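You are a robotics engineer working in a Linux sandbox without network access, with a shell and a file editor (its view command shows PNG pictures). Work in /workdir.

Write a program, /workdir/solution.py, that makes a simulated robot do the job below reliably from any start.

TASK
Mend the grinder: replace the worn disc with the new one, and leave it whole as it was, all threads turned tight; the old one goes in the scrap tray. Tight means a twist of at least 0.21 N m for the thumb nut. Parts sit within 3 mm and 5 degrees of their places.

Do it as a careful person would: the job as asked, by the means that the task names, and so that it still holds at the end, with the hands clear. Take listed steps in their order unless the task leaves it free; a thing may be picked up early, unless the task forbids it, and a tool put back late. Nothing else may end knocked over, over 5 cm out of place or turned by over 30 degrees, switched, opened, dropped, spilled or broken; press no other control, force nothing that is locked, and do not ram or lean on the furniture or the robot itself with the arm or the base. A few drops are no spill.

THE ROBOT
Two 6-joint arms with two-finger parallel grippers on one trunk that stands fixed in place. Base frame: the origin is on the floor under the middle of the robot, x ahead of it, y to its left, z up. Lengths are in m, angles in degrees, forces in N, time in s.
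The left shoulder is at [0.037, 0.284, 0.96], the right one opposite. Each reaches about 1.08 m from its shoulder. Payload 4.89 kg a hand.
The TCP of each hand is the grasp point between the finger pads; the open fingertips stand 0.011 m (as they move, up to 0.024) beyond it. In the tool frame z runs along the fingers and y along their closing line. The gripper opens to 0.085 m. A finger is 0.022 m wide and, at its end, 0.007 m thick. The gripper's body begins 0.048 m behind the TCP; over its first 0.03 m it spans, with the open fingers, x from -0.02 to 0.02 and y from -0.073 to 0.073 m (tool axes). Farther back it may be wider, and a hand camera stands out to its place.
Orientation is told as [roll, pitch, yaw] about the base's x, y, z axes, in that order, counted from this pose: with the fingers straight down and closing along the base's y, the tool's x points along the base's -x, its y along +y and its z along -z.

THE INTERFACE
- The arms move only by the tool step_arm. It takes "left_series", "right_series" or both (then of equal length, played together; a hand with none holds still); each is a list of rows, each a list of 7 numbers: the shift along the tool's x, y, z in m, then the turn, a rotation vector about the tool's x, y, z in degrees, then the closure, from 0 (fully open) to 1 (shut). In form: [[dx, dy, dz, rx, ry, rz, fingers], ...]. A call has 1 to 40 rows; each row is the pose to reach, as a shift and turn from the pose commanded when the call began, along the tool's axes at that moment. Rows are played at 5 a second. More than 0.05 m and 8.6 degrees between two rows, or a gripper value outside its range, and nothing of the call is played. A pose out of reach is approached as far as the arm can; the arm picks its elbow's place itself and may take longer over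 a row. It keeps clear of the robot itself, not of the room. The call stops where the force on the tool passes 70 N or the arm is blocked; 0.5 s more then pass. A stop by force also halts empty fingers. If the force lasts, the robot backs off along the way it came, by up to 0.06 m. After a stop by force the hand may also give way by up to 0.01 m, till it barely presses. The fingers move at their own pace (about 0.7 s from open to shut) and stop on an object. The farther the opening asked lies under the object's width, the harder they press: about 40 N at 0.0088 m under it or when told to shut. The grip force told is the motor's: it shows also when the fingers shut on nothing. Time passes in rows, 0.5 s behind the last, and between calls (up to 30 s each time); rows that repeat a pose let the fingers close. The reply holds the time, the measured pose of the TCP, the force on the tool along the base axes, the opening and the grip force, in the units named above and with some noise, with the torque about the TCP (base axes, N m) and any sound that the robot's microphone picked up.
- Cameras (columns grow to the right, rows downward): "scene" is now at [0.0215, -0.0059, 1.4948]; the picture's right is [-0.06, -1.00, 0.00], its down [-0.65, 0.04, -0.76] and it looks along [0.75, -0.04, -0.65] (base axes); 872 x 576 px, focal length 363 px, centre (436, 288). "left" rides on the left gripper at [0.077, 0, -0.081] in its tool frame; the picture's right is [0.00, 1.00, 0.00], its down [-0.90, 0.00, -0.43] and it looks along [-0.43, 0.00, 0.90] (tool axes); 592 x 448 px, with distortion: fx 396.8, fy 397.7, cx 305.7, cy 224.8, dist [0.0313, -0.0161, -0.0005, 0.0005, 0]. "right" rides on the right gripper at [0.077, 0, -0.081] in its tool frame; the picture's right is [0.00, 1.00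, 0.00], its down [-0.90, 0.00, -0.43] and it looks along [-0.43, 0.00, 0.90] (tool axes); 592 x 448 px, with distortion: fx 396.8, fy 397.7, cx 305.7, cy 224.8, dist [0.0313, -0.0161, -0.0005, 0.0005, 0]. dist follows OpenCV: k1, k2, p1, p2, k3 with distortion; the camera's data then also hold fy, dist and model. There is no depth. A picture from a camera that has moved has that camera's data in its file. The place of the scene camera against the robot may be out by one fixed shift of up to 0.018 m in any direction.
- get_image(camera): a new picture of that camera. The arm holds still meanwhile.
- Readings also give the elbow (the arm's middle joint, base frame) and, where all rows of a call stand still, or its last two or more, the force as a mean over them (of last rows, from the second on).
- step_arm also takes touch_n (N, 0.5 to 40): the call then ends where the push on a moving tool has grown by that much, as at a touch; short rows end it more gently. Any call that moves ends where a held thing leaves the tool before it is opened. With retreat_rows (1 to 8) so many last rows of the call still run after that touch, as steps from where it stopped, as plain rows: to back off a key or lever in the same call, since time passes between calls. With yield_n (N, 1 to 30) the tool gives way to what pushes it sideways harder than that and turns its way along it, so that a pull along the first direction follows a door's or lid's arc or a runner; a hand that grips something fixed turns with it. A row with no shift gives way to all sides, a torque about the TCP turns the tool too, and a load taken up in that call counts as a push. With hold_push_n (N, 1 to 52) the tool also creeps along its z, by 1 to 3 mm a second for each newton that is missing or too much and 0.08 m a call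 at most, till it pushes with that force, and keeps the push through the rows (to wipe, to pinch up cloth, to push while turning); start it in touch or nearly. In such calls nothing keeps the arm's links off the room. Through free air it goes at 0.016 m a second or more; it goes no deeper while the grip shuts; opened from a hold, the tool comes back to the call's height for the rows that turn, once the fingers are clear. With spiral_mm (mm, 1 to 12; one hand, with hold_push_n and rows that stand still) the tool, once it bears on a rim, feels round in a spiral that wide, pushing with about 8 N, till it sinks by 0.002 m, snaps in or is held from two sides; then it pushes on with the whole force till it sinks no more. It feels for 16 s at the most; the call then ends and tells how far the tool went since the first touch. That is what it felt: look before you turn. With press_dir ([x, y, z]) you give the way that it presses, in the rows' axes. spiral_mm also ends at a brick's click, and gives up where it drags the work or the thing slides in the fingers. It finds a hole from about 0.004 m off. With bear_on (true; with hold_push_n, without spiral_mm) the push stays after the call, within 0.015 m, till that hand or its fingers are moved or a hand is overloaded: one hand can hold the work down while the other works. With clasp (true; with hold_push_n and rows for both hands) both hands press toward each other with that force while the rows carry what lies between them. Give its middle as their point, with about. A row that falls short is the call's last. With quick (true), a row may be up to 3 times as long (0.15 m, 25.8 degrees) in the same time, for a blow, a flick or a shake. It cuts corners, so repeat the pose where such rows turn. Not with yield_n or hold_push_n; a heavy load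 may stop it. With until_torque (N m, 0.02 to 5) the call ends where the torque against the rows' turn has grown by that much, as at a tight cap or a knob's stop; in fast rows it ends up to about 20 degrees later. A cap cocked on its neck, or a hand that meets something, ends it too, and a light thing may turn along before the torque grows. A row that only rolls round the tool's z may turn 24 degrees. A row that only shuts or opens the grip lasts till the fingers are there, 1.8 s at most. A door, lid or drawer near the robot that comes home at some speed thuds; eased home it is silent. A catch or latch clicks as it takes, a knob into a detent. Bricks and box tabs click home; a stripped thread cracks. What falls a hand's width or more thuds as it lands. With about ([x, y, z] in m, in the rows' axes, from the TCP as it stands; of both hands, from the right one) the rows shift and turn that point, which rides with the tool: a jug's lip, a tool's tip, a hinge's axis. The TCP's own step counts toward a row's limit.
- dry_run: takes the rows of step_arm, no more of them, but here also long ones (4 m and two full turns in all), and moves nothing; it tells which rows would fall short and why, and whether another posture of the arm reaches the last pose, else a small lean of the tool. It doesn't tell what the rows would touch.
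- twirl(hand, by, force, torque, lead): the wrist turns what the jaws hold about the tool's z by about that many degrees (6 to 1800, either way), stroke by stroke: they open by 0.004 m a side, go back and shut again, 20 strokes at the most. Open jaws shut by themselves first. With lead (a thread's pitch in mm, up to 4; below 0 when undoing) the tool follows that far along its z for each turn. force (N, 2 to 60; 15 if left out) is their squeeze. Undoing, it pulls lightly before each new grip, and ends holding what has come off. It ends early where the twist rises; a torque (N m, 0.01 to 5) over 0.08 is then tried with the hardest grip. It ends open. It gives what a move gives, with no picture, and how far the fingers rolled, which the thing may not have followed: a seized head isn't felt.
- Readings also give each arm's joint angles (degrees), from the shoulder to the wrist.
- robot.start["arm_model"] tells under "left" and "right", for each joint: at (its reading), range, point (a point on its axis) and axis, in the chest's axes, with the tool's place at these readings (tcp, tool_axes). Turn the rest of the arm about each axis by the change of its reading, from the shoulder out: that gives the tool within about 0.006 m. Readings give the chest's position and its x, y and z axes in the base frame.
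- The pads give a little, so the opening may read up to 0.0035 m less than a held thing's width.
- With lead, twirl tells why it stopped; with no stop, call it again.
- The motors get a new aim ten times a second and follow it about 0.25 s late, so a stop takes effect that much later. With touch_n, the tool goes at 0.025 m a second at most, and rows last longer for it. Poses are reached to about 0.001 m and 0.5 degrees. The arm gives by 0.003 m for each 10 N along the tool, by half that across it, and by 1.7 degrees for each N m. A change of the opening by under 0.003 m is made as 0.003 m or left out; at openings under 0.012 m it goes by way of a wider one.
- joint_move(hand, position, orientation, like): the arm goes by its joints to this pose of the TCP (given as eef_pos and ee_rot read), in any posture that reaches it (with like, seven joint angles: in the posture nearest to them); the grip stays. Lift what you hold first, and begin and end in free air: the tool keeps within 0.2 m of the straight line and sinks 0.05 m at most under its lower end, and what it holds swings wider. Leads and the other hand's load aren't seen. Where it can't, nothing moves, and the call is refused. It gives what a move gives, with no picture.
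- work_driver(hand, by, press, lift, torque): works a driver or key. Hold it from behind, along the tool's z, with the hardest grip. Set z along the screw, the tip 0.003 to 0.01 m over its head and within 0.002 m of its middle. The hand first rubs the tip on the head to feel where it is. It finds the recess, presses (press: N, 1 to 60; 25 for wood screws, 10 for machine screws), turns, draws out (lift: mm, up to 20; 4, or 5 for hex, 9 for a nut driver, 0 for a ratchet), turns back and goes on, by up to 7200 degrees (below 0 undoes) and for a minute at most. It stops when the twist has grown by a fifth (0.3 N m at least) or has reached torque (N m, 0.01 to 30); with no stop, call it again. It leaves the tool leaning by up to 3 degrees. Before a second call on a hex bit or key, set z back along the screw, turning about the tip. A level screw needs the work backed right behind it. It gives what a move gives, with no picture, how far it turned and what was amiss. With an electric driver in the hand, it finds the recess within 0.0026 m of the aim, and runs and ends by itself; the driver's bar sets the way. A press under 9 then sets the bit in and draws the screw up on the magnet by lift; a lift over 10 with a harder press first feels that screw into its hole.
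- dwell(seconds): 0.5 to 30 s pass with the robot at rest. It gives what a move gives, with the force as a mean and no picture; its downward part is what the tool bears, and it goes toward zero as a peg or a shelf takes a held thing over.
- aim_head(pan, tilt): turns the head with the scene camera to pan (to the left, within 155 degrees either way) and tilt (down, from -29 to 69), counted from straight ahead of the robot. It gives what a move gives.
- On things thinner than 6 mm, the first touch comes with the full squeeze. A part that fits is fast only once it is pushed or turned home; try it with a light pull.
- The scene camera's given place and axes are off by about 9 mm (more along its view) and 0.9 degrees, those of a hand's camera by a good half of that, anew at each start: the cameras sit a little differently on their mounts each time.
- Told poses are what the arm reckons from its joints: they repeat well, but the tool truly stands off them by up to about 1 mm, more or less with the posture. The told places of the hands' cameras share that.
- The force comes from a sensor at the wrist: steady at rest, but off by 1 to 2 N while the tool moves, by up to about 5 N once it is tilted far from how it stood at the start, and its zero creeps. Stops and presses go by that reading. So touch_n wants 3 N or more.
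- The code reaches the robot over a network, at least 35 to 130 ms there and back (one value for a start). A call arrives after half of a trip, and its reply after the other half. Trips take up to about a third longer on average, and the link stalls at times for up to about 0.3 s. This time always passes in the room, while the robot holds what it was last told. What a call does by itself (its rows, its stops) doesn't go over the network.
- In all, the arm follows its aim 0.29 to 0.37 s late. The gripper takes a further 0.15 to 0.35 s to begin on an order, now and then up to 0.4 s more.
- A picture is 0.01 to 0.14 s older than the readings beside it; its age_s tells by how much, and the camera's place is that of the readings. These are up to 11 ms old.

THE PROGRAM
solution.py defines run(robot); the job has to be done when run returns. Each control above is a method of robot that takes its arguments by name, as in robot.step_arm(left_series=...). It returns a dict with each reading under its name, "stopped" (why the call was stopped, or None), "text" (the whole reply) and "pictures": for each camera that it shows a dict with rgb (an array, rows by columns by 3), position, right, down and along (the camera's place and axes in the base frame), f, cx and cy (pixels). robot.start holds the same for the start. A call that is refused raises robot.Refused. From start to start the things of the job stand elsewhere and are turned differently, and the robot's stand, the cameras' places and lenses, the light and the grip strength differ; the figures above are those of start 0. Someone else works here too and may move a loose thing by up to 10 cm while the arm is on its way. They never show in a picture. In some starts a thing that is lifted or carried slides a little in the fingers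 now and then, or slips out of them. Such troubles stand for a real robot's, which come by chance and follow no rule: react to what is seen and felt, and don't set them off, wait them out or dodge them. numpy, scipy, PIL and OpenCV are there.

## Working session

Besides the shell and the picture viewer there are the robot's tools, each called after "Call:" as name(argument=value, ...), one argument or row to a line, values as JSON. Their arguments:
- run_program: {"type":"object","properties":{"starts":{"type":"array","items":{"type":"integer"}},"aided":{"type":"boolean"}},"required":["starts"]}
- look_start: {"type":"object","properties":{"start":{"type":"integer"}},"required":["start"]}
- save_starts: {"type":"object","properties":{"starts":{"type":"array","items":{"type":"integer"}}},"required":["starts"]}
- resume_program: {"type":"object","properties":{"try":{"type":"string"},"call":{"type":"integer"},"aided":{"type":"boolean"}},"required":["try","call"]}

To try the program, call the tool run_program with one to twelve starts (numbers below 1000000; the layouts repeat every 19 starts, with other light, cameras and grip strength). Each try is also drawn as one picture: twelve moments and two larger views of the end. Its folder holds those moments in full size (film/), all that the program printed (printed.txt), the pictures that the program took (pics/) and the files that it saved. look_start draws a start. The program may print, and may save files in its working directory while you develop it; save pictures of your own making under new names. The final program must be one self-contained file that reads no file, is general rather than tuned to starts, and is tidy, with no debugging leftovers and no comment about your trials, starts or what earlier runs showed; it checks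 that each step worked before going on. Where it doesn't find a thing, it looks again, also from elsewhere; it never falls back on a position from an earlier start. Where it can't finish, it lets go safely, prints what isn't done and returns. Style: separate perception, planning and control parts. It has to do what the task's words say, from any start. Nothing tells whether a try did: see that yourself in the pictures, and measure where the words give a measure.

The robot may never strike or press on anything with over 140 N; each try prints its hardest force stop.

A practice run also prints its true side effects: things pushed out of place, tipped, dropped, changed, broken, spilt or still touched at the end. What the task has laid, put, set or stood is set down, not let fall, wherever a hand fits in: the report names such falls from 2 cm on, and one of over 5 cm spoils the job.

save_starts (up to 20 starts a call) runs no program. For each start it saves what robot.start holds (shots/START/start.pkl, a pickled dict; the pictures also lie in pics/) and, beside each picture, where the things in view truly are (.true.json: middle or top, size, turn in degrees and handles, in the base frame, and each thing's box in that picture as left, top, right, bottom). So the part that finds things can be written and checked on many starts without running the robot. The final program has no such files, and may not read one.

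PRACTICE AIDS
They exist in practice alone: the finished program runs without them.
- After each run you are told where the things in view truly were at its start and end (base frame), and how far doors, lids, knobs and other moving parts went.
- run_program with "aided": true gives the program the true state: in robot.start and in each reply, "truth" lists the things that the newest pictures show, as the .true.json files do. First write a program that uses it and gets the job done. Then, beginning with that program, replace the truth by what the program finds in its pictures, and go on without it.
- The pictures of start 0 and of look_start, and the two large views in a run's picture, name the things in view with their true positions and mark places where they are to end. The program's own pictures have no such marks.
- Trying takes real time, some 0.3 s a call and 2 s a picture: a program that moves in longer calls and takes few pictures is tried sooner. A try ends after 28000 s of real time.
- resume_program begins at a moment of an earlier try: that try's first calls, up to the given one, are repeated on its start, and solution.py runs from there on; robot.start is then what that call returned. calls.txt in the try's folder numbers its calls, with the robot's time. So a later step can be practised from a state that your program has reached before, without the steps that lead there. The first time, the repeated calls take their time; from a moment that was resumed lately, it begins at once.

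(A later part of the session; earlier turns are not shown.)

```bash
cd /workdir && cat dev/src/00_head* dev/src/10_geometry* dev/src/15_robot* dev/src/20_vision*
```

```text
"""Mend the lap grinder: strip it, swap the worn disc for the new one, and build it up again."""

from collections import namedtuple
from functools import cached_property, partial
from itertools import islice, product

import cv2
import numpy as np
from scipy.spatial.transform import Rotation


# ---------------------------------------------------------------------------
# Geometry
# ---------------------------------------------------------------------------

UP = np.array([0.0, 0.0, 1.0])
FINGERS_DOWN = np.diag([-1.0, 1.0, -1.0])


def turn(vector):
    """Rotation matrix of a rotation vector given in degrees."""
    return Rotation.from_rotvec(np.asarray(vector, float), degrees=True).as_matrix()


def turn_vector(matrix):
    return Rotation.from_matrix(matrix).as_rotvec(degrees=True)


def attitude(yaw=0.0, lean=0.0):
    """Tool axes with the fingers down, leaning `lean` degrees toward the heading `yaw`."""
    return turn([0, 0, yaw]) @ turn([0, -lean, 0]) @ FINGERS_DOWN


def heading(vector):
    return float(np.degrees(np.arctan2(vector[1], vector[0])))


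def wrap(angle):
    return (angle + 180.0) % 360.0 - 180.0


def norm(vector):
    return float(np.linalg.norm(vector))


class Pose:
    """A position `p` and axes `R`."""

    def __init__(self, p=(0.0, 0.0, 0.0), R=None):
        self.p = np.array(p, float)
        self.R = np.eye(3) if R is None else np.array(R, float)

    def __mul__(self, other):
        return Pose(self.p + self.R @ other.p, self.R @ other.R)

    def inverse(self):
        return Pose(-self.R.T @ self.p, self.R.T)

    def apply(self, points):
        return np.asarray(points, float) @ self.R.T + self.p

    def shifted(self, shift):
        return Pose(self.p + shift, self.R)

    def raised(self, height):
        return self.shifted(UP * height)

    def at_height(self, z):
        return Pose([self.p[0], self.p[1], z], self.R)

    def nudged(self, step):
        """Shifted by step[:3] (m) and turned by step[3:] (degrees), along its own axes."""
        return self * Pose(step[:3], turn(step[3:]))

    @property
    def yaw(self):
        return heading(self.R[:, 0])

    @property
    def tilt(self):
        return float(np.degrees(np.arccos(np.clip(self.R[2, 2], -1, 1))))


def upright(position, yaw=0.0):
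    return Pose(position, turn([0, 0, yaw]))


def spun(angle):
    return upright((0, 0, 0), angle)


# ---------------------------------------------------------------------------
# Measures of the robot
# ---------------------------------------------------------------------------

MAX_GAP = 0.085
FINGER_HALF_WIDTH = 0.011
HAND_CAMERA = Pose([0.077, 0.0, -0.081], turn([-20.0, -20.04, 88.4]))
SHOULDER = {"left": np.array([0.06, 0.42, 0.96]), "right": np.array([0.06, -0.42, 0.96])}
MOUNT_SPREADS = [0.006] * 3 + [0.6] * 3


def finger_tip(gap):
    """How far the fingertips stand beyond the TCP at this opening."""
    return float(np.interp(gap, [0, 0.02, 0.034, 0.047, 0.06, 0.072, 0.085],
                           [0.0242, 0.0243, 0.0234, 0.0218, 0.0193, 0.016, 0.0113]))


# ---------------------------------------------------------------------------
# Perception: cameras
# ---------------------------------------------------------------------------

def hits_box(starts, end, low, high):
    """Which of the segments from `starts` to `end` pass through the box."""
    way = end - starts
    way = np.where(np.abs(way) < 1e-9, 1e-9, way)
    a, b = (low - starts) / way, (high - starts) / way
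    enter = np.maximum(np.minimum(a, b).max(axis=1), 0)
    return enter < np.minimum(np.maximum(a, b).min(axis=1), 1)


def hits_cylinder(starts, end, x, y, radius, low, high):
    """Which of the segments from `starts` to `end` pass through the upright cylinder."""
    way = end - starts
    rise = np.where(np.abs(way[:, 2]) < 1e-9, 1e-9, way[:, 2])
    a, b = (low - starts[:, 2]) / rise, (high - starts[:, 2]) / rise
    first, last = np.maximum(np.minimum(a, b), 0), np.minimum(np.maximum(a, b), 1)
    offset, flat = starts[:, :2] - [x, y], way[:, :2]
    nearest = -(offset * flat).sum(axis=1) / ((flat ** 2).sum(axis=1) + 1e-12)
    nearest = np.minimum(np.maximum(nearest, first), last)
    return (first < last) & (np.linalg.norm(offset + flat * nearest[:, None], axis=1) < radius)


class Mount:
    """How a camera truly sits against its told pose."""

    def __init__(self):
        self.error = Pose()
        self.known = False


class View:
    """One picture, the camera that took it and, for a hand camera, the hand."""

    DIRECTIONS = 8

    def __init__(self, picture, mount, tool=None, gap=None):
        self.rgb = np.ascontiguousarray(picture["rgb"])
        self.height, self.width = self.rgb.shape[:2]
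        axes = np.column_stack([picture["right"], picture["down"], picture["along"]])
        self.told = Pose(picture["position"], Rotation.from_matrix(axes).as_matrix())
        if tool is not None:
            tool = Pose(tool.p, self.told.R @ HAND_CAMERA.R.T)
            self.told = tool * HAND_CAMERA
        self.focal = np.array([picture["f"], picture.get("fy", picture["f"])], float)
        self.centre = np.array([picture["cx"], picture["cy"]], float)
        self.dist = np.array(picture.get("dist", np.zeros(5)), float)
        self.mount, self.tool, self.gap = mount, tool, gap
        scaled = self.rgb.astype(np.float32) / 255
        self.lab = cv2.GaussianBlur(cv2.cvtColor(scaled, cv2.COLOR_RGB2Lab), (0, 0), 0.7)

    @property
    def camera(self):
        return self.told * self.mount.error

    def project(self, points):
        camera = self.camera
        local = (np.asarray(points) - camera.p) @ camera.R
        depth = np.maximum(local[..., 2], 1e-3)
        x, y = np.clip(local[..., 0] / depth, -2, 2), np.clip(local[..., 1] / depth, -2, 2)
        k1, k2, p1, p2, k3 = self.dist
        r2 = x * x + y * y
        gain = 1 + r2 * (k1 + r2 * (k2 + r2 * k3))
        u = x * gain + 2 * p1 * x * y + p2 * (r2 + 2 * x * x)
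        v = y * gain + 2 * p2 * x * y + p1 * (r2 + 2 * y * y)
        return np.stack([u, v], axis=-1) * self.focal + self.centre

    def pixel_size(self, point):
        return norm(point - self.camera.p) / self.focal[0]

    def inside(self, pixels, margin=3):
        u, v = pixels[..., 0], pixels[..., 1]
        return (u > margin) & (v > margin) & (u < self.width - 1 - margin) & (v < self.height - 1 - margin)

    def cells(self, pixels):
        """Row and column indices of pixels."""
        return (np.clip(pixels[..., 1] + 0.5, 0, self.height - 1).astype(int),
                np.clip(pixels[..., 0] + 0.5, 0, self.width - 1).astype(int))

    def sample(self, image, pixels):
        """Values of `image` at an array of pixels with at least two dimensions."""
        pixels = pixels.astype(np.float32)
        return cv2.remap(image, pixels[..., 0], pixels[..., 1], cv2.INTER_LINEAR,
                         borderMode=cv2.BORDER_REPLICATE)

    def behind_fingers(self, points):
        hidden = np.zeros(len(points), bool)
        if self.tool is None:
            return hidden
        back = self.tool.inverse()
        points, eye = back.apply(points), back.apply(self.camera.p)
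        slack = 0.001 if self.mount.known else 0.006
        inner, tip = self.gap / 2, finger_tip(self.gap)
        boxes = [((-0.011, inner + 0.001, -0.1), (0.011, inner + 0.008, tip)),
                 ((-0.008, inner + 0.001, -0.1), (0.008, inner + 0.017, tip - 0.004)),
                 ((-0.018, max(inner - 0.01, 0), -0.1), (0.018, 0.075, tip - 0.04))]
        for low, high in boxes:
            for mirror in ([1, 1, 1], [1, -1, 1]):
                hidden |= hits_box(points * mirror, eye * mirror,
                                   np.array(low) - slack, np.array(high) + slack)
        return hidden

    @cached_property
    def unhidden(self):
        """The pixels that show the room rather than the fingers."""
        rows, columns = np.mgrid[2:self.height:4, 2:self.width:4]
        flat = (np.column_stack([columns.ravel(), rows.ravel()]) - self.centre) / self.focal
        far = self.camera.apply(np.column_stack([flat, np.ones(len(flat))]))
        hidden = self.behind_fingers(far).reshape(rows.shape).astype(np.uint8)
        return cv2.resize(hidden, (self.width, self.height), interpolation=cv2.INTER_NEAREST) == 0

    def tint(self, hue):
        """A map from 0 to 1 of how plainly each pixel has this hue."""
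        a, b = self.lab[..., 1], self.lab[..., 2]
        along = a * np.cos(np.radians(hue)) + b * np.sin(np.radians(hue))
        aside = b * np.cos(np.radians(hue)) - a * np.sin(np.radians(hue))
        return np.clip((along - np.abs(aside) - 7) / 7, 0, 1)

    @cached_property
    def contrast(self):
        """For each edge direction, a map from 0 to 1 of how plain an edge is."""
        smooth = cv2.GaussianBlur(self.lab, (0, 0), 0.8)
        du = cv2.Sobel(smooth, cv2.CV_32F, 1, 0, scale=1 / 8)
        dv = cv2.Sobel(smooth, cv2.CV_32F, 0, 1, scale=1 / 8)
        whole = np.sqrt((du * du + dv * dv).sum(axis=2))
        maps = []
        for angle in np.arange(self.DIRECTIONS) * np.pi / self.DIRECTIONS:
            slope = du * np.float32(np.cos(angle)) + dv * np.float32(np.sin(angle))
            across = np.linalg.norm(slope, axis=2)
            maps.append((across / (whole + 1e-3)) ** 4 * across / (across + 1.5))
        return np.array(maps)

    def lenient_contrast(self, slack):
        """The same maps, in which an edge still counts about `slack` pixels away."""
        disc = cv2.getStructuringElement(cv2.MORPH_ELLIPSE, (2 * round(0.7 * slack) + 1,) * 2)
        return np.array([cv2.GaussianBlur(cv2.dilate(layer, disc), (0, 0), 0.5 * slack) for layer in self.contrast])


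# ---------------------------------------------------------------------------
# Perception: edge models, and how they are found and fitted in pictures
# ---------------------------------------------------------------------------

NEAR, FAR = 1, -1
LEAST_SCORE, LEAST_SHARE = 0.25, 0.35
LEAST_SUPPORT, FAIR_SUPPORT, GOOD_SUPPORT = 0.55, 0.68, 0.9

Paint = namedtuple("Paint", "hue points wanted", defaults=(True,))


class Edges:
    """Points along edges of a part with their tangents. Where `facing` is given, a point shows only from
    that side; where `girth` is given, it lies that far beside its line, from wherever it is seen."""

    def __init__(self, points, tangents, facing=0.0, girth=0.0):
        self.points, self.tangents = points, tangents
        self.facing, self.girth = np.zeros_like(points) + facing, np.zeros(len(points)) + girth


def rim(radius, z, half=0, x=0.0):
    """A circular edge: all of it, or its NEAR or FAR half."""
    angles = np.linspace(0, 2 * np.pi, int(np.clip(radius * 3000, 32, 120)), endpoint=False)
    out = np.column_stack([np.cos(angles), np.sin(angles), 0 * angles])
    return Edges(out * radius + [x, 0, z], np.cross(UP, out), out * half)


def round_end(radius, z, facing):
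    """The edge of a cylinder's end, which shows from before the end and from beside the wall."""
    edge = rim(radius, z, NEAR)
    return edge, Edges(edge.points, edge.tangents, facing)


def flanks(radius, low, high):
    """The two lines at which a round wall curves out of sight."""
    heights = np.repeat(np.linspace(low, high, int((high - low) * 1000)), 2)
    return Edges(np.outer(heights, UP), np.tile(UP, (len(heights), 1)),
                 girth=np.resize([radius, -radius], len(heights)))


def square(side, z, half=0, x=0.0):
    """A square edge without its corners."""
    along = np.linspace(-0.38, 0.38, int(np.clip(side * 400, 6, 20)))[:, None] * side
    outs = np.array([(1, 0, 0), (0, 1, 0), (-1, 0, 0), (0, -1, 0)], float)
    points = [out * side / 2 + along * np.cross(UP, out) + [x, 0, z] for out in outs]
    outs = np.repeat(outs, len(along), axis=0)
    return Edges(np.vstack(points), np.cross(UP, outs), outs * half)


class Shape:
    """Model of a thing. `solids` are cylinders (x, y, radius, low, high) that hide what is behind;
    `blocks` are rounded boxes (x, y, half length, half width, radius, top) to keep clear of;
    `paint` is a hue with points that show it, or must not; `period` is the turn after which the thing
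    looks the same (0: round); `pieces` are simpler shapes to search for in its stead, one by one;
    `steepest` is the tilt up to which the model holds, and `toppled` the model for steeper tilts."""

    def __init__(self, edges, solids=(), blocks=(), paint=None, period=0, pieces=(), steepest=50.0, toppled=None):
        self.points = np.vstack([edge.points for edge in edges])
        self.tangents = np.vstack([edge.tangents for edge in edges])
        self.facing = np.vstack([edge.facing for edge in edges])
        self.girth = np.concatenate([edge.girth for edge in edges])
        self.solids, self.blocks, self.paint = solids, blocks, paint
        self.period, self.pieces, self.steepest, self.toppled = period, pieces, steepest, toppled


def widened(points, tangents, girth, eye):
    """Edge points, those of flanks moved out from their axis to where this eye sees them."""
    if not girth.any():
        return points
    aside = np.cross(tangents, eye - points)
    return points + girth[:, None] * aside / np.linalg.norm(aside, axis=-1, keepdims=True)


class Body:
    """A shape at a pose; a `lost` body is known to be only somewhere near it."""

    def __init__(self, shape, pose, name=""):
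        self.standing, self.shape, self.pose, self.name = shape, shape, pose, name
        self.support, self.lost = 0.0, False

    @property
    def toppled(self):
        return self.shape is not self.standing

    def rest_at(self, pose):
        """Give the body a pose, and the model that holds for it."""
        steep = self.standing.toppled and pose.tilt > self.standing.steepest
        self.pose, self.shape = pose, self.standing.toppled if steep else self.standing

    def hides(self, points, eye):
        back = self.pose.inverse()
        points, eye = back.apply(points), back.apply(eye)
        hidden = np.zeros(len(points), bool)
        for solid in self.shape.solids:
            hidden |= hits_cylinder(points, eye, *solid)
        return hidden

    def outline(self, view, others=()):
        """The edge points that show in the view (part's frame), their pixels and normals."""
        shape, eye = self.shape, view.camera.p
        local = widened(shape.points, shape.tangents, shape.girth, self.pose.inverse().apply(eye))
        points = self.pose.apply(local)
        pixels = view.project(points)
        sight = eye - points
        sight /= np.linalg.norm(sight, axis=1, keepdims=True)
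        facing = shape.facing @ self.pose.R.T
        shows = view.inside(pixels) & ~view.behind_fingers(points)
        shows &= ~facing.any(axis=1) | ((facing * sight).sum(axis=1) > 0.05)
        for body in (self, *others):
            shows &= ~body.hides(points + sight * 0.002, eye)
        along = view.project(points + shape.tangents @ self.pose.R.T * 1e-4) - pixels
        along /= np.linalg.norm(along, axis=1, keepdims=True) + 1e-12
        return local[shows], pixels[shows], along[shows, ::-1] * [1, -1]


def batches(axes, places):
    """Many poses (places with their own axes, or with the same for all) in portions, the axes transposed."""
    across = np.broadcast_to(np.swapaxes(axes, -1, -2), (len(places), 3, 3))
    for first in range(0, len(places), 1500):
        yield across[first:first + 1500], places[first:first + 1500, None]


def edge_scores(view, contrast, shape, axes, places, most=90):
    """How plainly the shape's edges show in the view, for each of many poses."""
    keep = np.linspace(0, len(shape.points) - 1, min(len(shape.points), most)).astype(int)
    scores = []
    for across, some in batches(axes, places):
        offsets, tangents, facing = (a[keep] @ across for a in (shape.points, shape.tangents, shape.facing))
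        points = widened(offsets + some, tangents, shape.girth[keep], view.camera.p)
        pixels = view.project(points)
        along = view.project(points + tangents * 1e-4) - pixels
        angles = np.arctan2(-along[..., 0], along[..., 1])
        layers = np.round(angles / np.pi * View.DIRECTIONS).astype(int) % View.DIRECTIONS
        rows, columns = view.cells(pixels)
        due = (facing * (view.camera.p - points)).sum(axis=2) >= 0
        shown = due & view.inside(pixels) & view.unhidden[rows, columns]
        plain = (contrast[layers, rows, columns] * shown).sum(axis=1)
        scores.append(plain / np.maximum(shown.sum(axis=1), 0.7 * due.sum(axis=1)))
    return np.concatenate(scores)


def well_painted(views, shape, axes, places):
    """At which of many poses the shape would have the right colour."""
    if shape.paint is None or not len(places):
        return np.ones(len(places), bool)
    hue, points, wanted = shape.paint
    total = np.zeros(len(places))
    for view in views:
        right, shares = view.tint(hue) if wanted else 1 - view.tint(hue), []
        for across, some in batches(axes, places):
            pixels = view.project(points @ across + some)
            cells = view.cells(pixels)
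            shown = view.inside(pixels) & view.unhidden[cells]
            shares.append((right[cells] * shown).sum(axis=1) / np.maximum(shown.sum(axis=1), len(points) / 2))
        total += np.concatenate(shares) / len(views)
    return total > (LEAST_SHARE if len(points) == 1 else max(LEAST_SHARE, total.max() - 0.35))


def search(view, body, span, rises=(0.0,), allowed=None):
    """Slide and turn the body over a level grid to where it shows best; returns that score."""
    shape, start = body.shape, body.pose
    if shape.pieces:
        first, second = (Body(piece, start) for piece in shape.pieces)
        score = search(view, first, span, rises, allowed)
        second.pose = first.pose
        score = min(score, search(view, second, 0.002))
        body.pose = second.pose
        return score
    step = 1.5 * view.pixel_size(start.p)
    ticks = np.arange(-np.ceil(span / step), np.ceil(span / step) + 1) * step
    places = start.p + np.stack(np.meshgrid(ticks, ticks, rises), axis=-1).reshape(-1, 3)
    places = places[view.inside(view.project(places), margin=-20)]
    if allowed is not None:
        places = places[allowed(places)]
    places = places[well_painted([view], shape, start.R, places)]
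    if not len(places):
        return 0.0
    notch = np.degrees(step / np.linalg.norm(shape.points[:, :2], axis=1).max()) * 1.5
    best = 0.0
    for angle in np.arange(-shape.period / 2, shape.period / 2, notch) if shape.period else [0.0]:
        axes = start.R @ turn([0, 0, angle])
        scores = edge_scores(view, view.contrast, shape, axes, places)
        if scores.max() > best:
            best, body.pose = float(scores.max()), Pose(places[scores.argmax()], axes)
    return best


def sift(views, shape, start, spans):
    """The poses, level or tilted and within `spans` of `start`, at which a round shape shows best in all views.
    Scattered poses are scored leniently; the best are varied and scored more strictly, round by round."""
    chance = np.random.default_rng(0)
    spotted = shape.paint is not None and len(shape.paint.points) == 1
    pivot = shape.paint.points[0] if spotted else UP * shape.points[:, 2].mean()
    per_metre = np.degrees(1 / np.linalg.norm(shape.points - pivot, axis=1).mean())
    units, spans = np.array([1, 1, 1, per_metre, per_metre]), np.array(spans)
    pivots = start.apply(pivot) + chance.uniform(-spans, spans, (int(np.prod(1 + spans / 0.0045)), 3))
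    if spotted:
        pivots = pivots[well_painted(views, shape, np.eye(3), pivots - pivot)]
    if not len(pivots):
        return []
    count = min(int(len(pivots) * (1 + shape.steepest / per_metre / 0.0045) ** 2) + 5000, 800000)
    trials = np.hstack([chance.choice(pivots, count) + chance.normal(0, 0.003, (count, 3)),
                        chance.uniform(-shape.steepest, shape.steepest, (count, 2))])
    for slack, survivors in ((0.004, 1000), (0.0025, 300), (0.0015, 100), (0.001, 40)):
        axes = turn(np.pad(trials[:, 3:], ((0, 0), (0, 1)))) @ spun(start.yaw).R
        places = trials[:, :3] - axes @ pivot
        fine = well_painted(views, shape, axes, places)
        if not fine.any():
            return []
        axes, places = axes[fine], places[fine]
        scores = sum(edge_scores(view, view.lenient_contrast(slack / view.pixel_size(start.p)), shape,
                                 axes, places, most=round(0.15 / slack)) for view in views)
        best = np.argsort(-scores)[:survivors]
        trials = np.repeat(trials[fine][best], 20, axis=0)
        trials += chance.normal(0, 0.5 * slack * units, trials.shape)
    return [Pose(places[index], axes[index]) for index in best[::5]]


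class Matches:
    """The picture's edges that lie within `reach` pixels of a body's outline.
    Pixels finer than the models count as that coarse."""

    FINEST = 0.00033

    def __init__(self, view, body, others, reach):
        self.view, self.body = view, body
        self.local, pixels, self.normals = body.outline(view, [b for b in others if b is not body])
        self.scale = max(1.0, self.FINEST / view.pixel_size(body.pose.apply(body.shape.points.mean(axis=0))))
        if not len(pixels):
            self.targets, self.weights = pixels, np.zeros(0)
            return
        reach = round(2 * reach * self.scale) / 2
        ticks = np.arange(-reach - 1, reach + 1.01, 0.5)
        line = pixels[:, None] + self.normals[:, None] * ticks[:, None]
        aside = self.normals[:, None, ::-1] * [1, -1]
        profile = sum(view.sample(view.lab, line + aside * k) for k in (-1, 0, 1)) / 3
        slope = np.linalg.norm(profile[:, 2:] - profile[:, :-2], axis=2)
        left, middle, right = slope[:, :-2], slope[:, 1:-1], slope[:, 2:]
        ticks = ticks[2:-2]
        plain = middle / (middle + 4) * ((middle >= left) & (middle >= right) & (middle > 0.8))
        best = (plain * np.exp(-0.5 * (ticks / reach) ** 2)).argmax(axis=1)
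        left, middle, right, plain = (a[np.arange(len(best)), best] for a in (left, middle, right, plain))
        fine = np.clip(0.25 * (right - left) / (2 * middle - left - right + 1e-6), -0.25, 0.25)
        self.targets = pixels + self.normals * (ticks[best] + fine)[:, None]
        self.weights = plain

    def errors(self):
        pixels = self.view.project(self.body.pose.apply(self.local))
        return ((pixels - self.targets) * self.normals).sum(axis=1) / self.scale


class Unknown:
    """A pose (an attribute of `owner`) that a fit may change, with how far it is
    expected to be off along (m) and about (degrees) its own axes; 0 holds an axis."""

    def __init__(self, owner, spreads, attribute="pose"):
        self.owner, self.attribute = owner, attribute
        self.start = getattr(owner, attribute)
        self.spreads = np.array(spreads, float)
        self.free = np.flatnonzero(self.spreads)

    def set(self, values):
        step = np.zeros(6)
        step[self.free] = values * self.spreads[self.free]
        setattr(self.owner, self.attribute, self.start.nudged(step))


def fit(views, bodies, unknowns, others=(), reaches=(4, 3, 2, 1.5, 1.5)):
    """Adjust the unknowns till the bodies' edges lie on those of the pictures.
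    Leaves in each body the share of its outline that found an edge."""
    splits = np.cumsum([len(unknown.free) for unknown in unknowns])
    values = np.zeros(splits[-1])

    def errors(trial):
        for unknown, part in zip(unknowns, np.split(trial, splits[:-1])):
            unknown.set(part)
        return np.concatenate([match.errors() for match in matches])

    for reach in reaches:
        matches = [Matches(view, body, [*bodies, *others], reach) for view in views for body in bodies]
        plain = np.concatenate([match.weights for match in matches])
        base = errors(values)
        slopes = np.column_stack([(errors(values + step) - base) / 1e-3
                                  for step in np.eye(len(values)) * 1e-3])
        change = np.zeros(len(values))
        for _ in range(6):
            weights = plain / (1 + ((base + slopes @ change) / (0.35 * reach)) ** 2) ** 2
            weighted = slopes.T * weights
            change = -np.linalg.solve(weighted @ slopes + np.eye(len(values)), weighted @ base + values)
        values = values + change
        errors(values)
    for body in bodies:
        found = np.concatenate([(match.weights > 0.2) & (np.abs(match.errors()) < 1.0)
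                                for match in matches if match.body is body])
        body.support = found.sum() / max(len(found), 24)


def best_fit(views, body, starts, spreads, others=(), reaches=(3, 2, 1.5, 1.5)):
    """Fit a body from one start after the other till it fits well, and keep the best fit."""
    best = None
    for body.pose in starts:
        fit(views, [body], [Unknown(body, spreads)], others, reaches)
        if best is None or body.support > best[0] + 0.03:
            best = body.support, body.pose
        if best[0] > GOOD_SUPPORT:
            break
    body.support, body.pose = best


def around(pose):
    """The pose, and four others a chamfer's width beside it."""
    return [pose.shifted([x / 1000, y / 1000, 0]) for x, y in ((0, 0), (1, 0), (-1, 0), (0, 1), (0, -1))]


def detect(view, body, span, others=(), rises=(0.0,), allowed=None, rise_spread=0.0007):
    """Look for a body within `span` of its pose, which stays as it was if the body isn't found."""
    before, body.support = body.pose, 0.0
    if search(view, body, span, rises, allowed) > LEAST_SCORE:
        spreads = [0.005, 0.005, rise_spread, *((0.5, 1, 5) if body.shape.period else (0, 0, 0))]
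        best_fit([view], body, around(body.pose), spreads, others)
    if body.support < LEAST_SUPPORT:
        body.pose = before
    return body.support >= LEAST_SUPPORT
```

```bash
cd /workdir && cat dev/src/25_shapes* dev/src/30_measure*
```

```text
# ---------------------------------------------------------------------------
# Perception: the models of the things. Each has its origin in the middle of its foot;
# the grinder's is on the spindle's flange, with x toward the feeder's post.
# ---------------------------------------------------------------------------

BLUE, GREEN, RED, BRASS = -92, 144, 35, 80
POST = 0.098
SOCKET = 0.052
TRAY_FLOOR = 0.004


def round_block(radius, top):
    return 0.0, 0.0, 0.0, 0.0, radius, top


def spot(hue, z):
    return Paint(hue, np.array([UP * z]))


def disc_shape(green):
    return Shape([rim(0.05, 0.007), rim(0.019, 0.024), rim(0.0189, 0.007, NEAR), rim(0.0063, 0.023)],
                 solids=[(0, 0, 0.049, 0, 0.0065), (0, 0, 0.0185, 0, 0.0235)],
                 blocks=[round_block(0.05, 0.007), round_block(0.02, 0.024)],
                 paint=Paint(GREEN, rim(0.04, 0.007).points[::8], wanted=green))


WORN_DISC, NEW_DISC = disc_shape(green=False), disc_shape(green=True)
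WASHER = Shape([rim(0.01655, 0.009), rim(0.0173, 0.0083, NEAR), rim(0.0173, 0.0007, NEAR),
                rim(0.00745, 0.009), rim(0.00645, 0.0079, FAR)],
               solids=[(0, 0, 0.016, 0, 0.008)], blocks=[round_block(0.0175, 0.009)])
TOPPLED_NUT = Shape([*round_end(0.014, 0.018, UP), flanks(0.015, 0.002, 0.016), *round_end(0.014, 0, -UP)],
                    solids=[(0, 0, 0.0135, 0.0005, 0.0175)], blocks=[round_block(0.024, 0.015)],
                    paint=spot(BRASS, 0.009), steepest=180.0)
NUT = Shape([rim(0.01395, 0.018), rim(0.0147, 0.0007, NEAR)],
            solids=[(0, 0, 0.0135, 0, 0.0175)], blocks=[round_block(0.015, 0.018)], toppled=TOPPLED_NUT)
NUT_BORE = Shape([rim(0.0058, 0)])
GUARD = Shape([rim(0.044, 0.04), rim(0.047, 0.04), rim(0.0804, 0.0086)],
              solids=[(0, 0, 0.046, 0.02, 0.0395)],
              blocks=[round_block(0.0805, 0.01), round_block(0.066, 0.024), round_block(0.047, 0.04)],
              paint=Paint(BLUE, rim(0.066, 0.016).points[::8]))
BOTTLE = Shape([rim(0.0159, 0.061), rim(0.0158, 0.052, NEAR), rim(0.0229, 0.0018, NEAR)],
               paint=Paint(BLUE, rim(0.009, 0.061).points[::4]))
BRACKET = Shape([square(0.02, 0.028, x=SOCKET)], period=360)
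TOPPLED_FEEDER = Shape([*round_end(0.0156, 0.0608, UP), flanks(0.0158, 0.053, 0.06), rim(0.0158, 0.052, NEAR),
                        flanks(0.0233, 0.004, 0.042), *round_end(0.0229, 0.0018, -UP)],
                       solids=[(0, 0, 0.022, 0.001, 0.046), (0, 0, 0.015, 0.046, 0.0605)],
                       blocks=[round_block(0.065, 0.035)], paint=spot(BLUE, 0.057), steepest=180.0)
FEEDER = Shape([BOTTLE, BRACKET],
               solids=[(0, 0, 0.022, 0, 0.046), (0, 0, 0.015, 0, 0.0605), (SOCKET, 0, 0.0095, 0, 0.0275)],
               blocks=[round_block(0.024, 0.061), (0.04, 0, 0.022, 0.01, 0, 0.028), (0, -0.028, 0, 0, 0.007, 0.02)],
               period=360, pieces=(BOTTLE, BRACKET), toppled=TOPPLED_FEEDER)
TRAY = Shape([square(0.15, 0.028), square(0.1447, 0.028), square(0.15, 0.0, NEAR)],
             blocks=[(0, 0, 0.075, 0.075, 0, TRAY_FLOOR),
                     *((x, 0, 0.002, 0.075, 0, 0.028) for x in (-0.073, 0.073)),
                     *((0, y, 0.075, 0.002, 0, 0.028) for y in (-0.073, 0.073))],
             paint=Paint(RED, rim(0.064, 0.016).points[::8]), period=90)

BOWL_EDGES = [rim(0.08, 0.006), rim(0.076, 0.0048, NEAR), rim(0.0762, -0.01, FAR)]
GRINDER_BLOCKS = [(0.008, 0, 0.107, 0.085, 0, -0.012), round_block(0.08, 0.006), round_block(0.006, 0.045),
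                  (POST, 0, 0.008, 0.008, 0, 0.084)]
BARE_GRINDER = Shape(BOWL_EDGES, solids=[(0, 0, 0.006, 0, 0.03)], blocks=GRINDER_BLOCKS)
OPEN_GRINDER = Shape([*BOWL_EDGES, rim(0.01395, 0.051)], solids=[(0, 0, 0.0135, 0, 0.0505)])


# ---------------------------------------------------------------------------
# Perception: measurements for the job
# ---------------------------------------------------------------------------

BORE_SCORE = 0.4


def calibrate(mount, views, guard, nut, feeder):
    """From views of the whole grinder, find both how the camera is mounted and where the parts are."""
    slopes, sights = [], []
    for view in views:
        seen = Body(guard.shape, guard.pose)
        if detect(view, seen, 0.03, rises=np.linspace(-0.02, 0.02, 11), rise_spread=0.005):
            slopes.append(np.hstack([np.eye(3), -view.camera.R]))
            sights.append(seen.pose.p)
    if len(sights) < 3:
        return False
    slopes.append(np.hstack([np.zeros((3, 3)), 0.1 * np.eye(3)]))
    sights.append(np.zeros(3))
    place, offset = np.split(np.linalg.lstsq(np.vstack(slopes), np.concatenate(sights), rcond=None)[0], 2)
    guard.pose, mount.error = Pose(place), mount.error * Pose(offset)
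    fit(views, [guard], [Unknown(mount, MOUNT_SPREADS, "error"), Unknown(guard, [0.005] * 3 + [0] * 3)],
        reaches=(6, 4, 3, 2))
    mount.known = True
    bottle = Body(BOTTLE, guard.pose.raised(feeder.seat.p[2]))
    if not any(detect(view, bottle, 0.06, rise_spread=0.002) for view in views):
        return False
    nut.pose = guard.pose * nut.seat
    feeder.pose = upright(bottle.pose.p, heading(bottle.pose.p - guard.pose.p))
    fit(views, [guard, nut, feeder],
        [Unknown(mount, MOUNT_SPREADS, "error"), Unknown(guard, [0.003] * 3 + [0] * 3),
         Unknown(nut, [0.002] * 3 + [0] * 3), Unknown(feeder, [0.003] * 3 + [1, 3, 3])])
    return min(guard.support, nut.support, feeder.support) > LEAST_SUPPORT


def recalibrate(mount, views, target):
    """Refine the camera's mount, and the level place of a target whose height is known."""
    fit(views, [target], [Unknown(mount, np.divide(MOUNT_SPREADS, 3), "error"),
                          Unknown(target, [0.002, 0.002, 0, 0, 0, 0])], reaches=(7, 5, 4, 3, 2, 1.5, 1.5))
    return target.support > LEAST_SUPPORT


def grinder_pose(guard, nut, feeder):
    """The grinder's frame, from the parts that sit on it."""
    socket = feeder.pose.apply([SOCKET, 0, 0.014])
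    return upright([*nut.pose.p[:2], guard.pose.p[2]], heading(socket - nut.pose.p))


def is_there(view, body, others):
    """Whether a body shows where it was measured."""
    return detect(view, Body(body.shape, body.pose, body.name), 0.003, others, rise_spread=0.002)


def measure_held(view, part):
    """Fit a part that is in the fingers, where it can slide and swivel between the pads."""
    start, pads = part.pose, view.tool * Pose([0, 0, 0.016])
    slides = sorted(product((0, -0.003, 0.003), (0, 0.003, 0.006, 0.01, -0.003), (0, -7, 7, -15, 15, -26, 26)),
                    key=lambda slide: norm(np.divide(slide, (0.003, 0.003, 7))))
    starts = [pads * Pose([x, 0, z], turn([0, angle, 0])) * pads.inverse() * start for x, z, angle in slides]
    best_fit([view], part, starts, [0.002, 0.0004, 0.002, 0.5, 3, 0.5 * bool(part.shape.period)],
             reaches=(6, 4, 3, 2, 1.5))
    if part.support < LEAST_SUPPORT:
        part.pose = start


def right_way_round(views, body):
    """The body's pose, turned over if need be: the ends of the nut differ only by the bore in its foot."""
    if body.shape not in (NUT, TOPPLED_NUT):
        return body.pose
    ends = [body.pose, body.pose * Pose([0, 0, 0.018], turn([180, 0, 0]))]
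    view, end = min(product(views, (0, 1)), key=lambda pair: pair[0].camera.R[:, 2] @ -ends[pair[1]].R[:, 2])
    return ends[end] if search(view, Body(NUT_BORE, ends[end]), 0.0015) > BORE_SCORE else ends[1 - end]


def measure_flat(view, body, others):
    """Find a body that lies as it is thought to, but maybe a little aside. True if it could be made out."""
    found = detect(view, body, 0.025, others)
    if found:
        body.rest_at(right_way_round([view], body))
    return found


def fit_askew(views, shape, start, others, spans):
    """The body of this shape, within `spans` of `start`, that fits the views best."""
    body = Body(shape, start)
    starts = sift(views, shape.pieces[0] if shape.pieces else shape, start, spans) if views else []
    if shape.pieces:
        ends = [Body(shape.pieces[1], start) for start, _ in zip(starts, views)]
        starts = [end.pose for end, view in zip(ends, views) if search(view, end, 0.002)]
    if views and shape.steepest >= start.tilt > 50:
        starts.insert(0, start)
    if starts:
        best_fit(views, body, starts, [0.005] * 3 + [5, 5, 5 * bool(shape.period)], others, (5, 3, 2, 1.5))
        body.support *= body.pose.tilt <= shape.steepest
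        body.pose = right_way_round(views, body)
    return body


def measure_askew(views, body, others, spans):
    """Find a body that may lie high, tilted or toppled in views from several sides. True if it could be made out."""
    shape = body.standing
    best = fit_askew(views, shape, body.pose, others, spans)
    if shape.toppled and best.support < FAIR_SUPPORT:
        toppled = fit_askew(views, shape.toppled, body.pose, others, spans)
        if toppled.pose.tilt > shape.steepest and toppled.support > best.support:
            best = toppled
    body.support = best.support
    if best.support >= LEAST_SUPPORT:
        body.rest_at(best.pose)
    return best.support >= LEAST_SUPPORT


class BareTable:
    """Where the table top shows bare in a picture, round about a frame that lies on it."""

    CELL, HALF = 0.005, np.array([0.35, 0.8])

    def __init__(self, view, frame):
        self.frame = frame
        x, y = np.meshgrid(*(np.arange(-half, half, self.CELL) for half in self.HALF), indexing="ij")
        pixels = view.project(frame.apply(np.stack([x, y, 0 * x], axis=-1)))
        lab = cv2.GaussianBlur(view.sample(view.lab, pixels), (0, 0), 0.8)
        beside = (np.abs(x) < 0.1) & (np.abs(y) < 0.5) & view.inside(pixels)
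        off = lab - np.median(lab[beside], axis=0)
        slope = np.sqrt(sum(np.square(np.gradient(lab, axis=axis)).sum(axis=2) for axis in (0, 1)))
        plain = (slope < 1.6) & (np.abs(off[..., 0]) < 18) & (np.linalg.norm(off[..., 1:], axis=2) < 7)
        _, patches = cv2.connectedComponents((plain & view.inside(pixels)).astype(np.uint8), connectivity=4)
        counts = np.bincount(patches[beside], minlength=patches.max() + 1)
        bare = (patches > 0) & (counts[patches] > 0.1 * beside.sum())
        self.distances = cv2.distanceTransform(np.pad(bare, 1).astype(np.uint8), cv2.DIST_L2, 5)[1:-1, 1:-1]

    def room(self, places):
        """The distance from each place to the nearest thing or edge."""
        cells = np.round((self.frame.inverse().apply(places)[:, :2] + self.HALF) / self.CELL).astype(int)
        cells = np.clip(cells, 0, np.array(self.distances.shape) - 1)
        return self.distances[cells[:, 0], cells[:, 1]] * self.CELL
```

```bash
cd /workdir && cat dev/src/40_plan* dev/src/50_arm*
```

```text
# ---------------------------------------------------------------------------
# Planning: the parts, and what is known of the bench
# ---------------------------------------------------------------------------

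TABLE_GUESS = 0.74
FLANGE_HEIGHT = 0.062
PITCH, THREAD = 0.00125, 0.0084


class Grip(namedtuple("Grip", "width opening low high x y", defaults=(0.0, 0.0))):
    """How a part is held: by upright faces `width` apart, from the height `low` to `high`,
    at (x, y) in its frame."""

    @property
    def depth(self):
        return self.high - self.low

    def pose(self, lean, flank=1):
        """The tool's pose in the part's frame."""
        axes, slant = attitude(0, lean), np.radians(lean)
        tips = [self.x + np.tan(slant) * self.depth / 2, self.y * flank,
                self.low + FINGER_HALF_WIDTH * np.sin(slant)]
        return Pose(tips - axes[:, 2] * finger_tip(self.width), axes)


class WallGrip(namedtuple("WallGrip", "width opening height slack")):
    """A grip across a part's round wall at this height, however the part lies.
    Let go with a tilt of `slack` degrees, the part settles on its foot."""

    BITE = 0.007

    @property
    def depth(self):
        return self.width / 2 + self.BITE

    def pose(self, lean):
        """The tool's pose in the part's frame."""
        axes = attitude(0, lean)
        return Pose([self.BITE * axes[0, 2], 0, self.height] - axes[:, 2] * finger_tip(self.width), axes)


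class Part(Body):
    """A part that the robot handles. `seat` is its place in the grinder's frame; let go there, it hangs
    from its grip by `sag` degrees. `wall_grip` serves where the usual grip doesn't."""

    def __init__(self, name, shape, grip, seat, sag=0.0, wall_grip=None):
        super().__init__(shape, None, name)
        self.grip, self.wall_grip, self.seat = grip, wall_grip, Pose(seat)
        self.sag = Pose([grip.x - 0.01, 0, 0], turn([0, -sag, 0])) * Pose([0.01 - grip.x, 0, 0])
        self.height = max(block[5] for block in shape.blocks)
        self.radius = max(np.hypot(abs(x) + length, abs(y) + width) + radius
                          for x, y, length, width, radius, _ in shape.blocks)
        grid = np.array(list(product(np.arange(-0.09, 0.091, 0.006), repeat=2)))
        covered = np.min([block_distances(block, grid) for block in shape.blocks], axis=0) < 0.001
        self.underside = np.pad(grid[covered], ((0, 0), (0, 1)))
        self.hull = np.vstack([self.underside, self.underside + UP * self.height])


def block_distances(block, points):
    """Level distances from points (in the block's frame) to a block."""
    x, y, length, width, radius, _ = block
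    beyond = np.maximum(np.abs(points[..., :2] - [x, y]) - [length, width], 0)
    return np.linalg.norm(beyond, axis=-1) - radius


class Bench:
    """Where everything was last seen."""

    def __init__(self):
        hub = Grip(0.0392, 0.058, 0.01, 0.024)
        self.worn = Part("worn disc", WORN_DISC, hub, (0, 0, 0))
        self.new = Part("new disc", NEW_DISC, hub, (0, 0, 0))
        self.washer = Part("clamp washer", WASHER, Grip(0.0352, 0.052, 0.0025, 0.009), (0, 0, 0.024))
        self.nut = Part("thumb nut", NUT, Grip(0.0297, 0.046, 0.003, 0.018), (0, 0, 0.033),
                        wall_grip=WallGrip(0.0297, 0.048, 0.009, 35))
        self.guard = Part("splash guard", GUARD, Grip(0.0047, 0.02, 0.028, 0.04, y=0.0455), (0, 0, 0))
        self.feeder = Part("drip feeder", FEEDER, Grip(0.02, 0.04, 0.007, 0.028, x=SOCKET),
                           (POST - SOCKET, 0, 0.058), sag=2.0, wall_grip=WallGrip(0.046, 0.064, 0.037, 20))
        self.tray = Body(TRAY, None, "scrap tray")
        self.grinder = Body(BARE_GRINDER, None)
        self.bare_table = None

    @property
    def table(self):
        return self.grinder.pose.p[2] - FLANGE_HEIGHT if self.grinder.pose else TABLE_GUESS

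    def things(self, but=None):
        every = (self.grinder, self.tray, self.worn, self.new, self.washer, self.nut, self.guard, self.feeder)
        return [thing for thing in every if thing is not but and thing.pose is not None]

    def blocks(self, points, but=None):
        """For each block on the bench, its level distances from the points and its top."""
        for thing in self.things(but):
            local = upright(thing.pose.p, thing.pose.yaw).inverse().apply(points)
            for block in thing.shape.blocks:
                yield block_distances(block, local), thing.pose.p[2] + block[5]

    def heights(self, points, but=None, margin=0.005):
        """The height of what stands at or right beside each point."""
        heights = np.full(len(points), self.table)
        for distances, top in self.blocks(points, but):
            heights[(distances < margin) & (heights < top)] = top
        return heights

    def room(self, places, but=None):
        """The level distance from each place to the nearest thing."""
        return np.min([distances for distances, _ in self.blocks(places, but)], axis=0)

    def vacant(self, places, but=None):
        return self.room(places, but) > 0

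    def lies_free(self, part):
        """Whether a part lies flat on the table and touches nothing else."""
        return (abs(part.pose.p[2] - self.table) < 0.003 and part.pose.tilt < 5
                and self.room(part.pose.apply(part.underside), but=part).min() > 0.005)

    def neighbours(self, thing):
        """The things on the table that lie near this one."""
        return [other for other in self.things(but=thing)
                if other.pose.p[2] < self.table + 0.01 and norm(other.pose.p - thing.pose.p) < 0.16]

    def over_seat(self, part, within=0.005):
        return norm((part.pose.p - self.grinder.pose.apply(part.seat.p))[:2]) < within

    def in_tray(self, part):
        x, y, z = self.tray.pose.inverse().apply(part.pose.p)
        return max(abs(x), abs(y)) < 0.075 - part.radius and abs(z - TRAY_FLOOR) < 0.004


# ---------------------------------------------------------------------------
# Planning: reach, viewpoints, grips, ways and places
# ---------------------------------------------------------------------------

LEANS = (0, 5, 10, 15, 20)
Plan = namedtuple("Plan", "cost side grip held goal")
Posture = namedtuple("Posture", "forearm_end reach_left wrist")


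def posture(side, tool):
    """With the tool at this pose: where the forearm ends, how far the arm is from being
    stretched out (m), and how far the wrist is rolled (degrees)."""
    wrist = tool.p - 0.242 * tool.R[:, 2] - SHOULDER[side]
    outward = 1 if side == "left" else -1
    swing = heading(wrist) + outward * np.degrees(np.arcsin(min(1, 0.133 / norm(wrist[:2]))))
    forward, across, _ = spun(swing).R.T
    link = np.cross(tool.R[:, 2], across)
    end = wrist - 0.1 * link / norm(link)
    return Posture(SHOULDER[side] + end, 0.817 - float(np.hypot(end @ forward, end[2])),
                   -heading(-link @ tool.R))


def reaches(side, tool):
    _, reach_left, wrist = posture(side, tool)
    return reach_left > 0.008 and abs(wrist) < 168


def viewpoint(side, point, distance, yaw=0.0, lean=0.0):
    """A tool pose whose camera looks at `point` from this far, leaning more if the reach needs it."""
    for more in range(0, 31, 5):
        axes = attitude(yaw, lean + more)
        pose = Pose(point - axes @ (HAND_CAMERA.p + HAND_CAMERA.R[:, 2] * distance), axes)
        if reaches(side, pose):
            return pose
    return None


def hand_underside(gap):
    """Points on the hand that meet things first, in the tool's frame."""
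    inner, tip = gap / 2, finger_tip(gap)
    levels = [((-0.011, 0, 0.011), (inner, inner + 0.007), tip),
              ((-0.008, 0, 0.008), (inner + 0.015,), tip - 0.012),
              ((-0.02, -0.01, 0, 0.01, 0.02), np.arange(inner, inner + 0.04, 0.008), tip - 0.045),
              (np.arange(-0.03, 0.11, 0.01), np.arange(0.005, 0.05, 0.01), -0.052),
              *(((-0.045,), (0.005, 0.02, 0.035), z) for z in np.arange(-0.075, -0.3, -0.02))]
    return np.array([(x, y * sign, z) for xs, ys, z in levels for x, y, sign in product(xs, ys, (1, -1))])


def headroom(bench, tool, points, but=None, margin=0.005):
    """How far the points (tool's frame) stand above what is under them, or within `margin` of that."""
    points = tool.apply(points)
    return float((points[:, 2] - bench.heights(points, but, margin)).min())


def fits(bench, side, part, grip, tool):
    """Whether the arm has reach and room with its hand open round the part at this pose."""
    return (reaches(side, tool) and reaches(side, tool.raised(0.07))
            and headroom(bench, tool, hand_underside(grip.opening), part) > 0
            and headroom(bench, Pose(), [posture(side, tool).forearm_end], part, margin=0.1) > 0.07)


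def plan_grip(bench, side, part, goal, leans=LEANS, goal_yaw=None):
    """The best grip with which this hand can take the part to the goal, or None.
    A round part may be gripped from any side and set down turned, or at the tool's `goal_yaw`."""
    if part.toppled:
        return None
    outward = 1 if side == "left" else -1
    turns = [0] if part.shape.period else range(-90, 91, 15)
    plans = []
    for lean, flank in product(leans, (outward, -outward) if part.grip.y else (outward,)):
        if plans and min(plan.cost for plan in plans) <= lean:
            break
        grip, ends = part.grip.pose(lean, flank), []
        for place in (part.pose, goal):
            spins = [spin if part.shape.period else spin - place.yaw for spin in turns]
            ends.append([(spin, wrap(place.yaw + spin)) for spin in spins
                         if fits(bench, side, part, part.grip, place * spun(spin) * grip)])
        for (spin, first), (end_spin, last) in product(*ends):
            twist = abs(wrap(end_spin - spin)) if goal_yaw is None else 2 * abs(last - goal_yaw)
            cost = lean + 0.1 * (abs(first) + abs(last)) + 0.3 * twist + 3 * (flank != outward)
            plans.append(Plan(cost, side, part.grip, (spun(spin) * grip).inverse(), goal * spun(end_spin - spin)))
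    return min(plans, key=lambda plan: plan.cost, default=None)


def awkwardness(bench, side, part, tool):
    """The cost of a wall grip at this pose: little with upright fingers, an unrolled wrist and room to spare."""
    if tool.tilt < 110 or not fits(bench, side, part, part.wall_grip, tool):
        return np.inf
    tight = max(0.004 - headroom(bench, tool, hand_underside(part.wall_grip.opening), part), 0)
    return (180 - tool.tilt) ** 2 / 40 + 0.1 * abs(posture(side, tool).wrist) - 30 * tool.R[0, 2] + 10000 * tight


def plan_righting(bench, side, part, place):
    """The best way for this hand to take a part by its wall and tip it on to its foot at the place, or None.
    A part that is upside down is tipped only on to its side."""
    grip, plans = part.wall_grip, []
    tilts = (90, 105) if part.pose.tilt > 135 else (0, grip.slack / 2, grip.slack)
    for lean in range(-170, 171, 10):
        holds = [(spun(spin) * grip.pose(lean)).inverse() for spin in range(0, 360, 15)]
        costs = [awkwardness(bench, side, part, part.pose * held.inverse()) for held in holds]
        if min(costs) == np.inf:
            continue
        held = holds[np.argmin(costs)]
        for tilt, yaw in product(tilts, range(-180, 180, 15)):
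            axes = attitude(yaw, lean - np.copysign(tilt, lean)) @ held.R
            rise = grip.width / 2 * np.sin(np.radians(tilt)) - part.height * min(axes[2, 2], 0)
            goal = Pose(place.p + UP * rise, axes)
            cost = min(costs) + awkwardness(bench, side, part, goal * held.inverse()) + 0.5 * tilt
            plans.append(Plan(100 + cost + 0.3 * abs(goal.yaw) * bool(part.shape.period), side, grip, held, goal))
    return min((plan for plan in plans if plan.cost < np.inf), key=lambda plan: plan.cost, default=None)


def parking_place(bench, side, part):
    """A bare place on the table beside the grinder, as near as can be, or None."""
    grid = np.array(list(product(np.arange(-0.12, 0.101 - part.radius, 0.01), np.arange(-0.6, 0.601, 0.01),
                                 [-FLANGE_HEIGHT])))
    places = bench.grinder.pose.apply(grid)
    room = np.minimum(bench.bare_table.room(places), bench.room(places, but=part))
    spare = room - max(part.radius, 0.035)
    across = grid[:, 1] * (1 if side == "left" else -1) < 0
    costs = np.linalg.norm(grid[:, :2], axis=1) + 0.15 * across - 3 * np.minimum(spare, 0.055) + (spare < 0.03)
    for index in np.argsort(costs):
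        if spare[index] > 0.012:
            place = upright(places[index], bench.grinder.pose.yaw)
            if posture(side, (place * part.grip.pose(0)).raised(0.15)).reach_left > 0.04:
                return place
    return None


def plan_parking(bench, side, part):
    """The best way for this hand to stand a part on a bare place of the table, or None."""
    place = parking_place(bench, side, part)
    plan = place and plan_grip(bench, side, part, place)
    return plan or (place and part.wall_grip and plan_righting(bench, side, part, place))


def hunting_places(bench, last):
    """Places on the table to look at for a lost thing, the nearest to where it was first."""
    hops = sorted(product((0, -0.15, 0.15), (0, -0.2, 0.2, -0.4, 0.4, -0.6, 0.6)), key=norm)
    places = np.array([[*(last[:2] + hop), bench.table] for hop in hops])
    x, y, _ = bench.grinder.pose.inverse().apply(places).T
    return places[(np.abs(x) < 0.22) & (np.abs(y) < 0.7)]


def between(side, start, end):
    """Closely spaced tool poses from `start` to `end`, with the wrist rolled the way that its range allows."""
    roll = posture(side, end).wrist - posture(side, start).wrist
    roll *= abs(roll) > 120
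    shift, twist = end.p - start.p, turn_vector(end.R @ (start * spun(roll)).R.T)
    count = int(max(np.ceil(norm(shift[:2]) / 0.02), np.ceil((norm(twist) + abs(roll)) / 8), 1))
    return [Pose(start.p + shift * part, turn(twist * part) @ start.R) * spun(roll * part)
            for part in np.linspace(0, 1, count + 1)]


def route(bench, poses, points, clearance, floor, but=None):
    """The tool poses, raised so that they keep the points (tool's frame) `clearance` above all things
    and `floor` above the table."""
    needs = np.array([pose.p[2] + max(clearance - headroom(bench, pose, points, but, 0.015),
                                      bench.table + floor - pose.apply(points)[:, 2].min()) for pose in poses])
    needs = np.max([needs, np.r_[needs[1:], needs[-1]], np.r_[needs[0], needs[:-1]]], axis=0)
    needs[0], needs[-1] = max(needs[0], poses[0].p[2]), max(needs[-1], poses[-1].p[2])
    steps = np.arange(len(poses))
    heights = (needs - 0.025 * np.abs(steps[:, None] - steps)).max(axis=1)
    return [pose.at_height(z) for pose, z in zip(poses, heights)]


# ---------------------------------------------------------------------------
# Control: one arm
# ---------------------------------------------------------------------------

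class Mishap(Exception):
    """A step went wrong, and may be tried again."""


class Stuck(Exception):
    """The job can't go on."""


class Arm:
    """Moves one hand through absolute poses and keeps its readings. The robot takes steps from
    the pose last commanded, so that pose (`aim`) is kept track of, with a `doubt` for each axis."""

    def __init__(self, robot, side):
        self.robot, self.side = robot, side
        self.mount = Mount()
        self.home = Pose([0.42, 0.55 if side == "left" else -0.55, 1.05], attitude())
        model = robot.start["arm_model"][side]
        self.wrist_sense = np.sign(np.dot(model["axis"][-1], model["tool_axes"][2]))
        self.read(robot.start)
        self.aim, self.doubt = self.pose, np.full(6, 0.5)
        self.closure = 1.0 if self.squeeze > 5 else float(np.clip(1 - self.gap / MAX_GAP, 0, 1))

    def read(self, reply):
        axes = Rotation.from_euler("xyz", reply[self.side + "_ee_rot"], degrees=True).as_matrix()
        self.pose = Pose(reply[self.side + "_eef_pos"], axes @ FINGERS_DOWN)
        self.twist = reply[self.side + "_ft_torque"][2]
        self.gap = reply[self.side + "_finger_gap"]
        self.squeeze = reply[self.side + "_finger_force"]
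        self.wrist = reply[self.side + "_joint angles"][-1] * self.wrist_sense

    def play(self, steps, **options):
        """One call; `steps` are shifts and turns from the present aim.
        True if it ran to its end and the reach wasn't short by much."""
        rows = [[*map(float, step), self.closure] for step in steps]
        reply = self.robot.step_arm(**{self.side + "_series": rows}, **options)
        self.read(reply)
        goal, stopped = self.aim.nudged(steps[-1]), reply["stopped"] or ""
        if not (stopped or "out of reach" in reply["text"] or "hold_push_n" in options):
            self.aim = goal
        elif "on the row's line" in stopped:
            self.aim = self.reached(steps)
            self.doubt += [0.1, 0.1, 2.0, 0.1, 0.1, 0.1]
        else:
            self.aim, self.doubt = self.pose, np.full(6, 2.0)
        return not stopped and norm(goal.p - self.aim.p) < 0.015

    def reached(self, steps):
        """The pose on the path of `steps` that is nearest to where the tool stands."""
        path = np.vstack([np.zeros(6), steps])
        where = np.linspace(0, len(steps), 20 * len(steps) + 1)
        fine = np.column_stack([np.interp(where, np.arange(len(path)), axis) for axis in path.T])
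        here = self.aim.inverse() * self.pose
        angles = (Rotation.from_rotvec(fine[:, 3:], degrees=True).inv() * Rotation.from_matrix(here.R)).magnitude()
        return self.aim.nudged(fine[(((fine[:, :3] - here.p) ** 2).sum(axis=1) + (0.1 * angles) ** 2).argmin()])

    def move(self, *goals, pace=0.035, rest=0, **options):
        """Go straight through the goals, `pace` m a row. True if the last one was reached."""
        path, last = [], self.aim
        for goal in goals:
            shift, twist = goal.p - last.p, turn_vector(goal.R @ last.R.T)
            count = int(max(1, np.ceil(norm(shift) / pace), np.ceil(norm(twist) / 8.2)))
            path += [Pose(last.p + shift * k / count, turn(twist * k / count) @ last.R)
                     for k in range(1, count + 1)]
            last = goal
        path += [last] * rest
        for first in range(0, len(path), 40):
            back = self.aim.inverse()
            local = [back * pose for pose in path[first:first + 40]]
            if not self.play([np.r_[pose.p, turn_vector(pose.R)] for pose in local], **options):
                return False
        return True

    def travel(self, *goals, rest=2):
        """A move through free air, which also trues up the reckoning of the commanded pose."""
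        far = norm(goals[-1].p - self.aim.p) > 0.03
        if not self.move(*goals, rest=rest):
            raise Mishap(f"the {self.side} arm was stopped on its way")
        if far and rest:
            gain = self.doubt / (self.doubt + 1)
            off = np.r_[self.pose.p - self.aim.p, turn_vector(self.pose.R @ self.aim.R.T)] * gain
            self.aim = Pose(self.aim.p + off[:3], turn(off[3:]) @ self.aim.R)
            self.doubt *= 1 - gain

    def touches(self, goal, force=4.0, pace=0.005, rest=0):
        """Go toward the goal with care. True if something was met on the way."""
        return not self.move(goal, pace=pace, rest=rest, touch_n=force)

    def feel_for_hole(self):
        """Press down lightly and circle till what is held sinks."""
        self.play([np.zeros(6)] * 5, hold_push_n=6, spiral_mm=4, press_dir=(self.aim.R.T @ -UP).tolist())

    def roll(self, angle, pitch=0.0, pace=24, **options):
        """Turn about the tool's own axis (above 0: screwing in), following a thread of this pitch."""
        count = int(np.ceil(abs(angle) / pace)) or 1
        whole = np.array([0, 0, pitch * angle / 360, 0, 0, angle])
        return self.play([whole * k / count for k in range(1, count + 1)], **options)

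    def open(self, gap=MAX_GAP):
        closure = float(np.clip(1 - gap / MAX_GAP, 0, 1))
        if closure != self.closure:
            self.closure = closure
            self.play([np.zeros(6)])

    def shut(self):
        self.closure = 1.0
        self.play([np.zeros(6)] * 2)

    def look(self):
        picture = self.robot.get_image(camera=self.side)["pictures"][self.side]
        return View(picture, self.mount, self.pose, self.gap)
```

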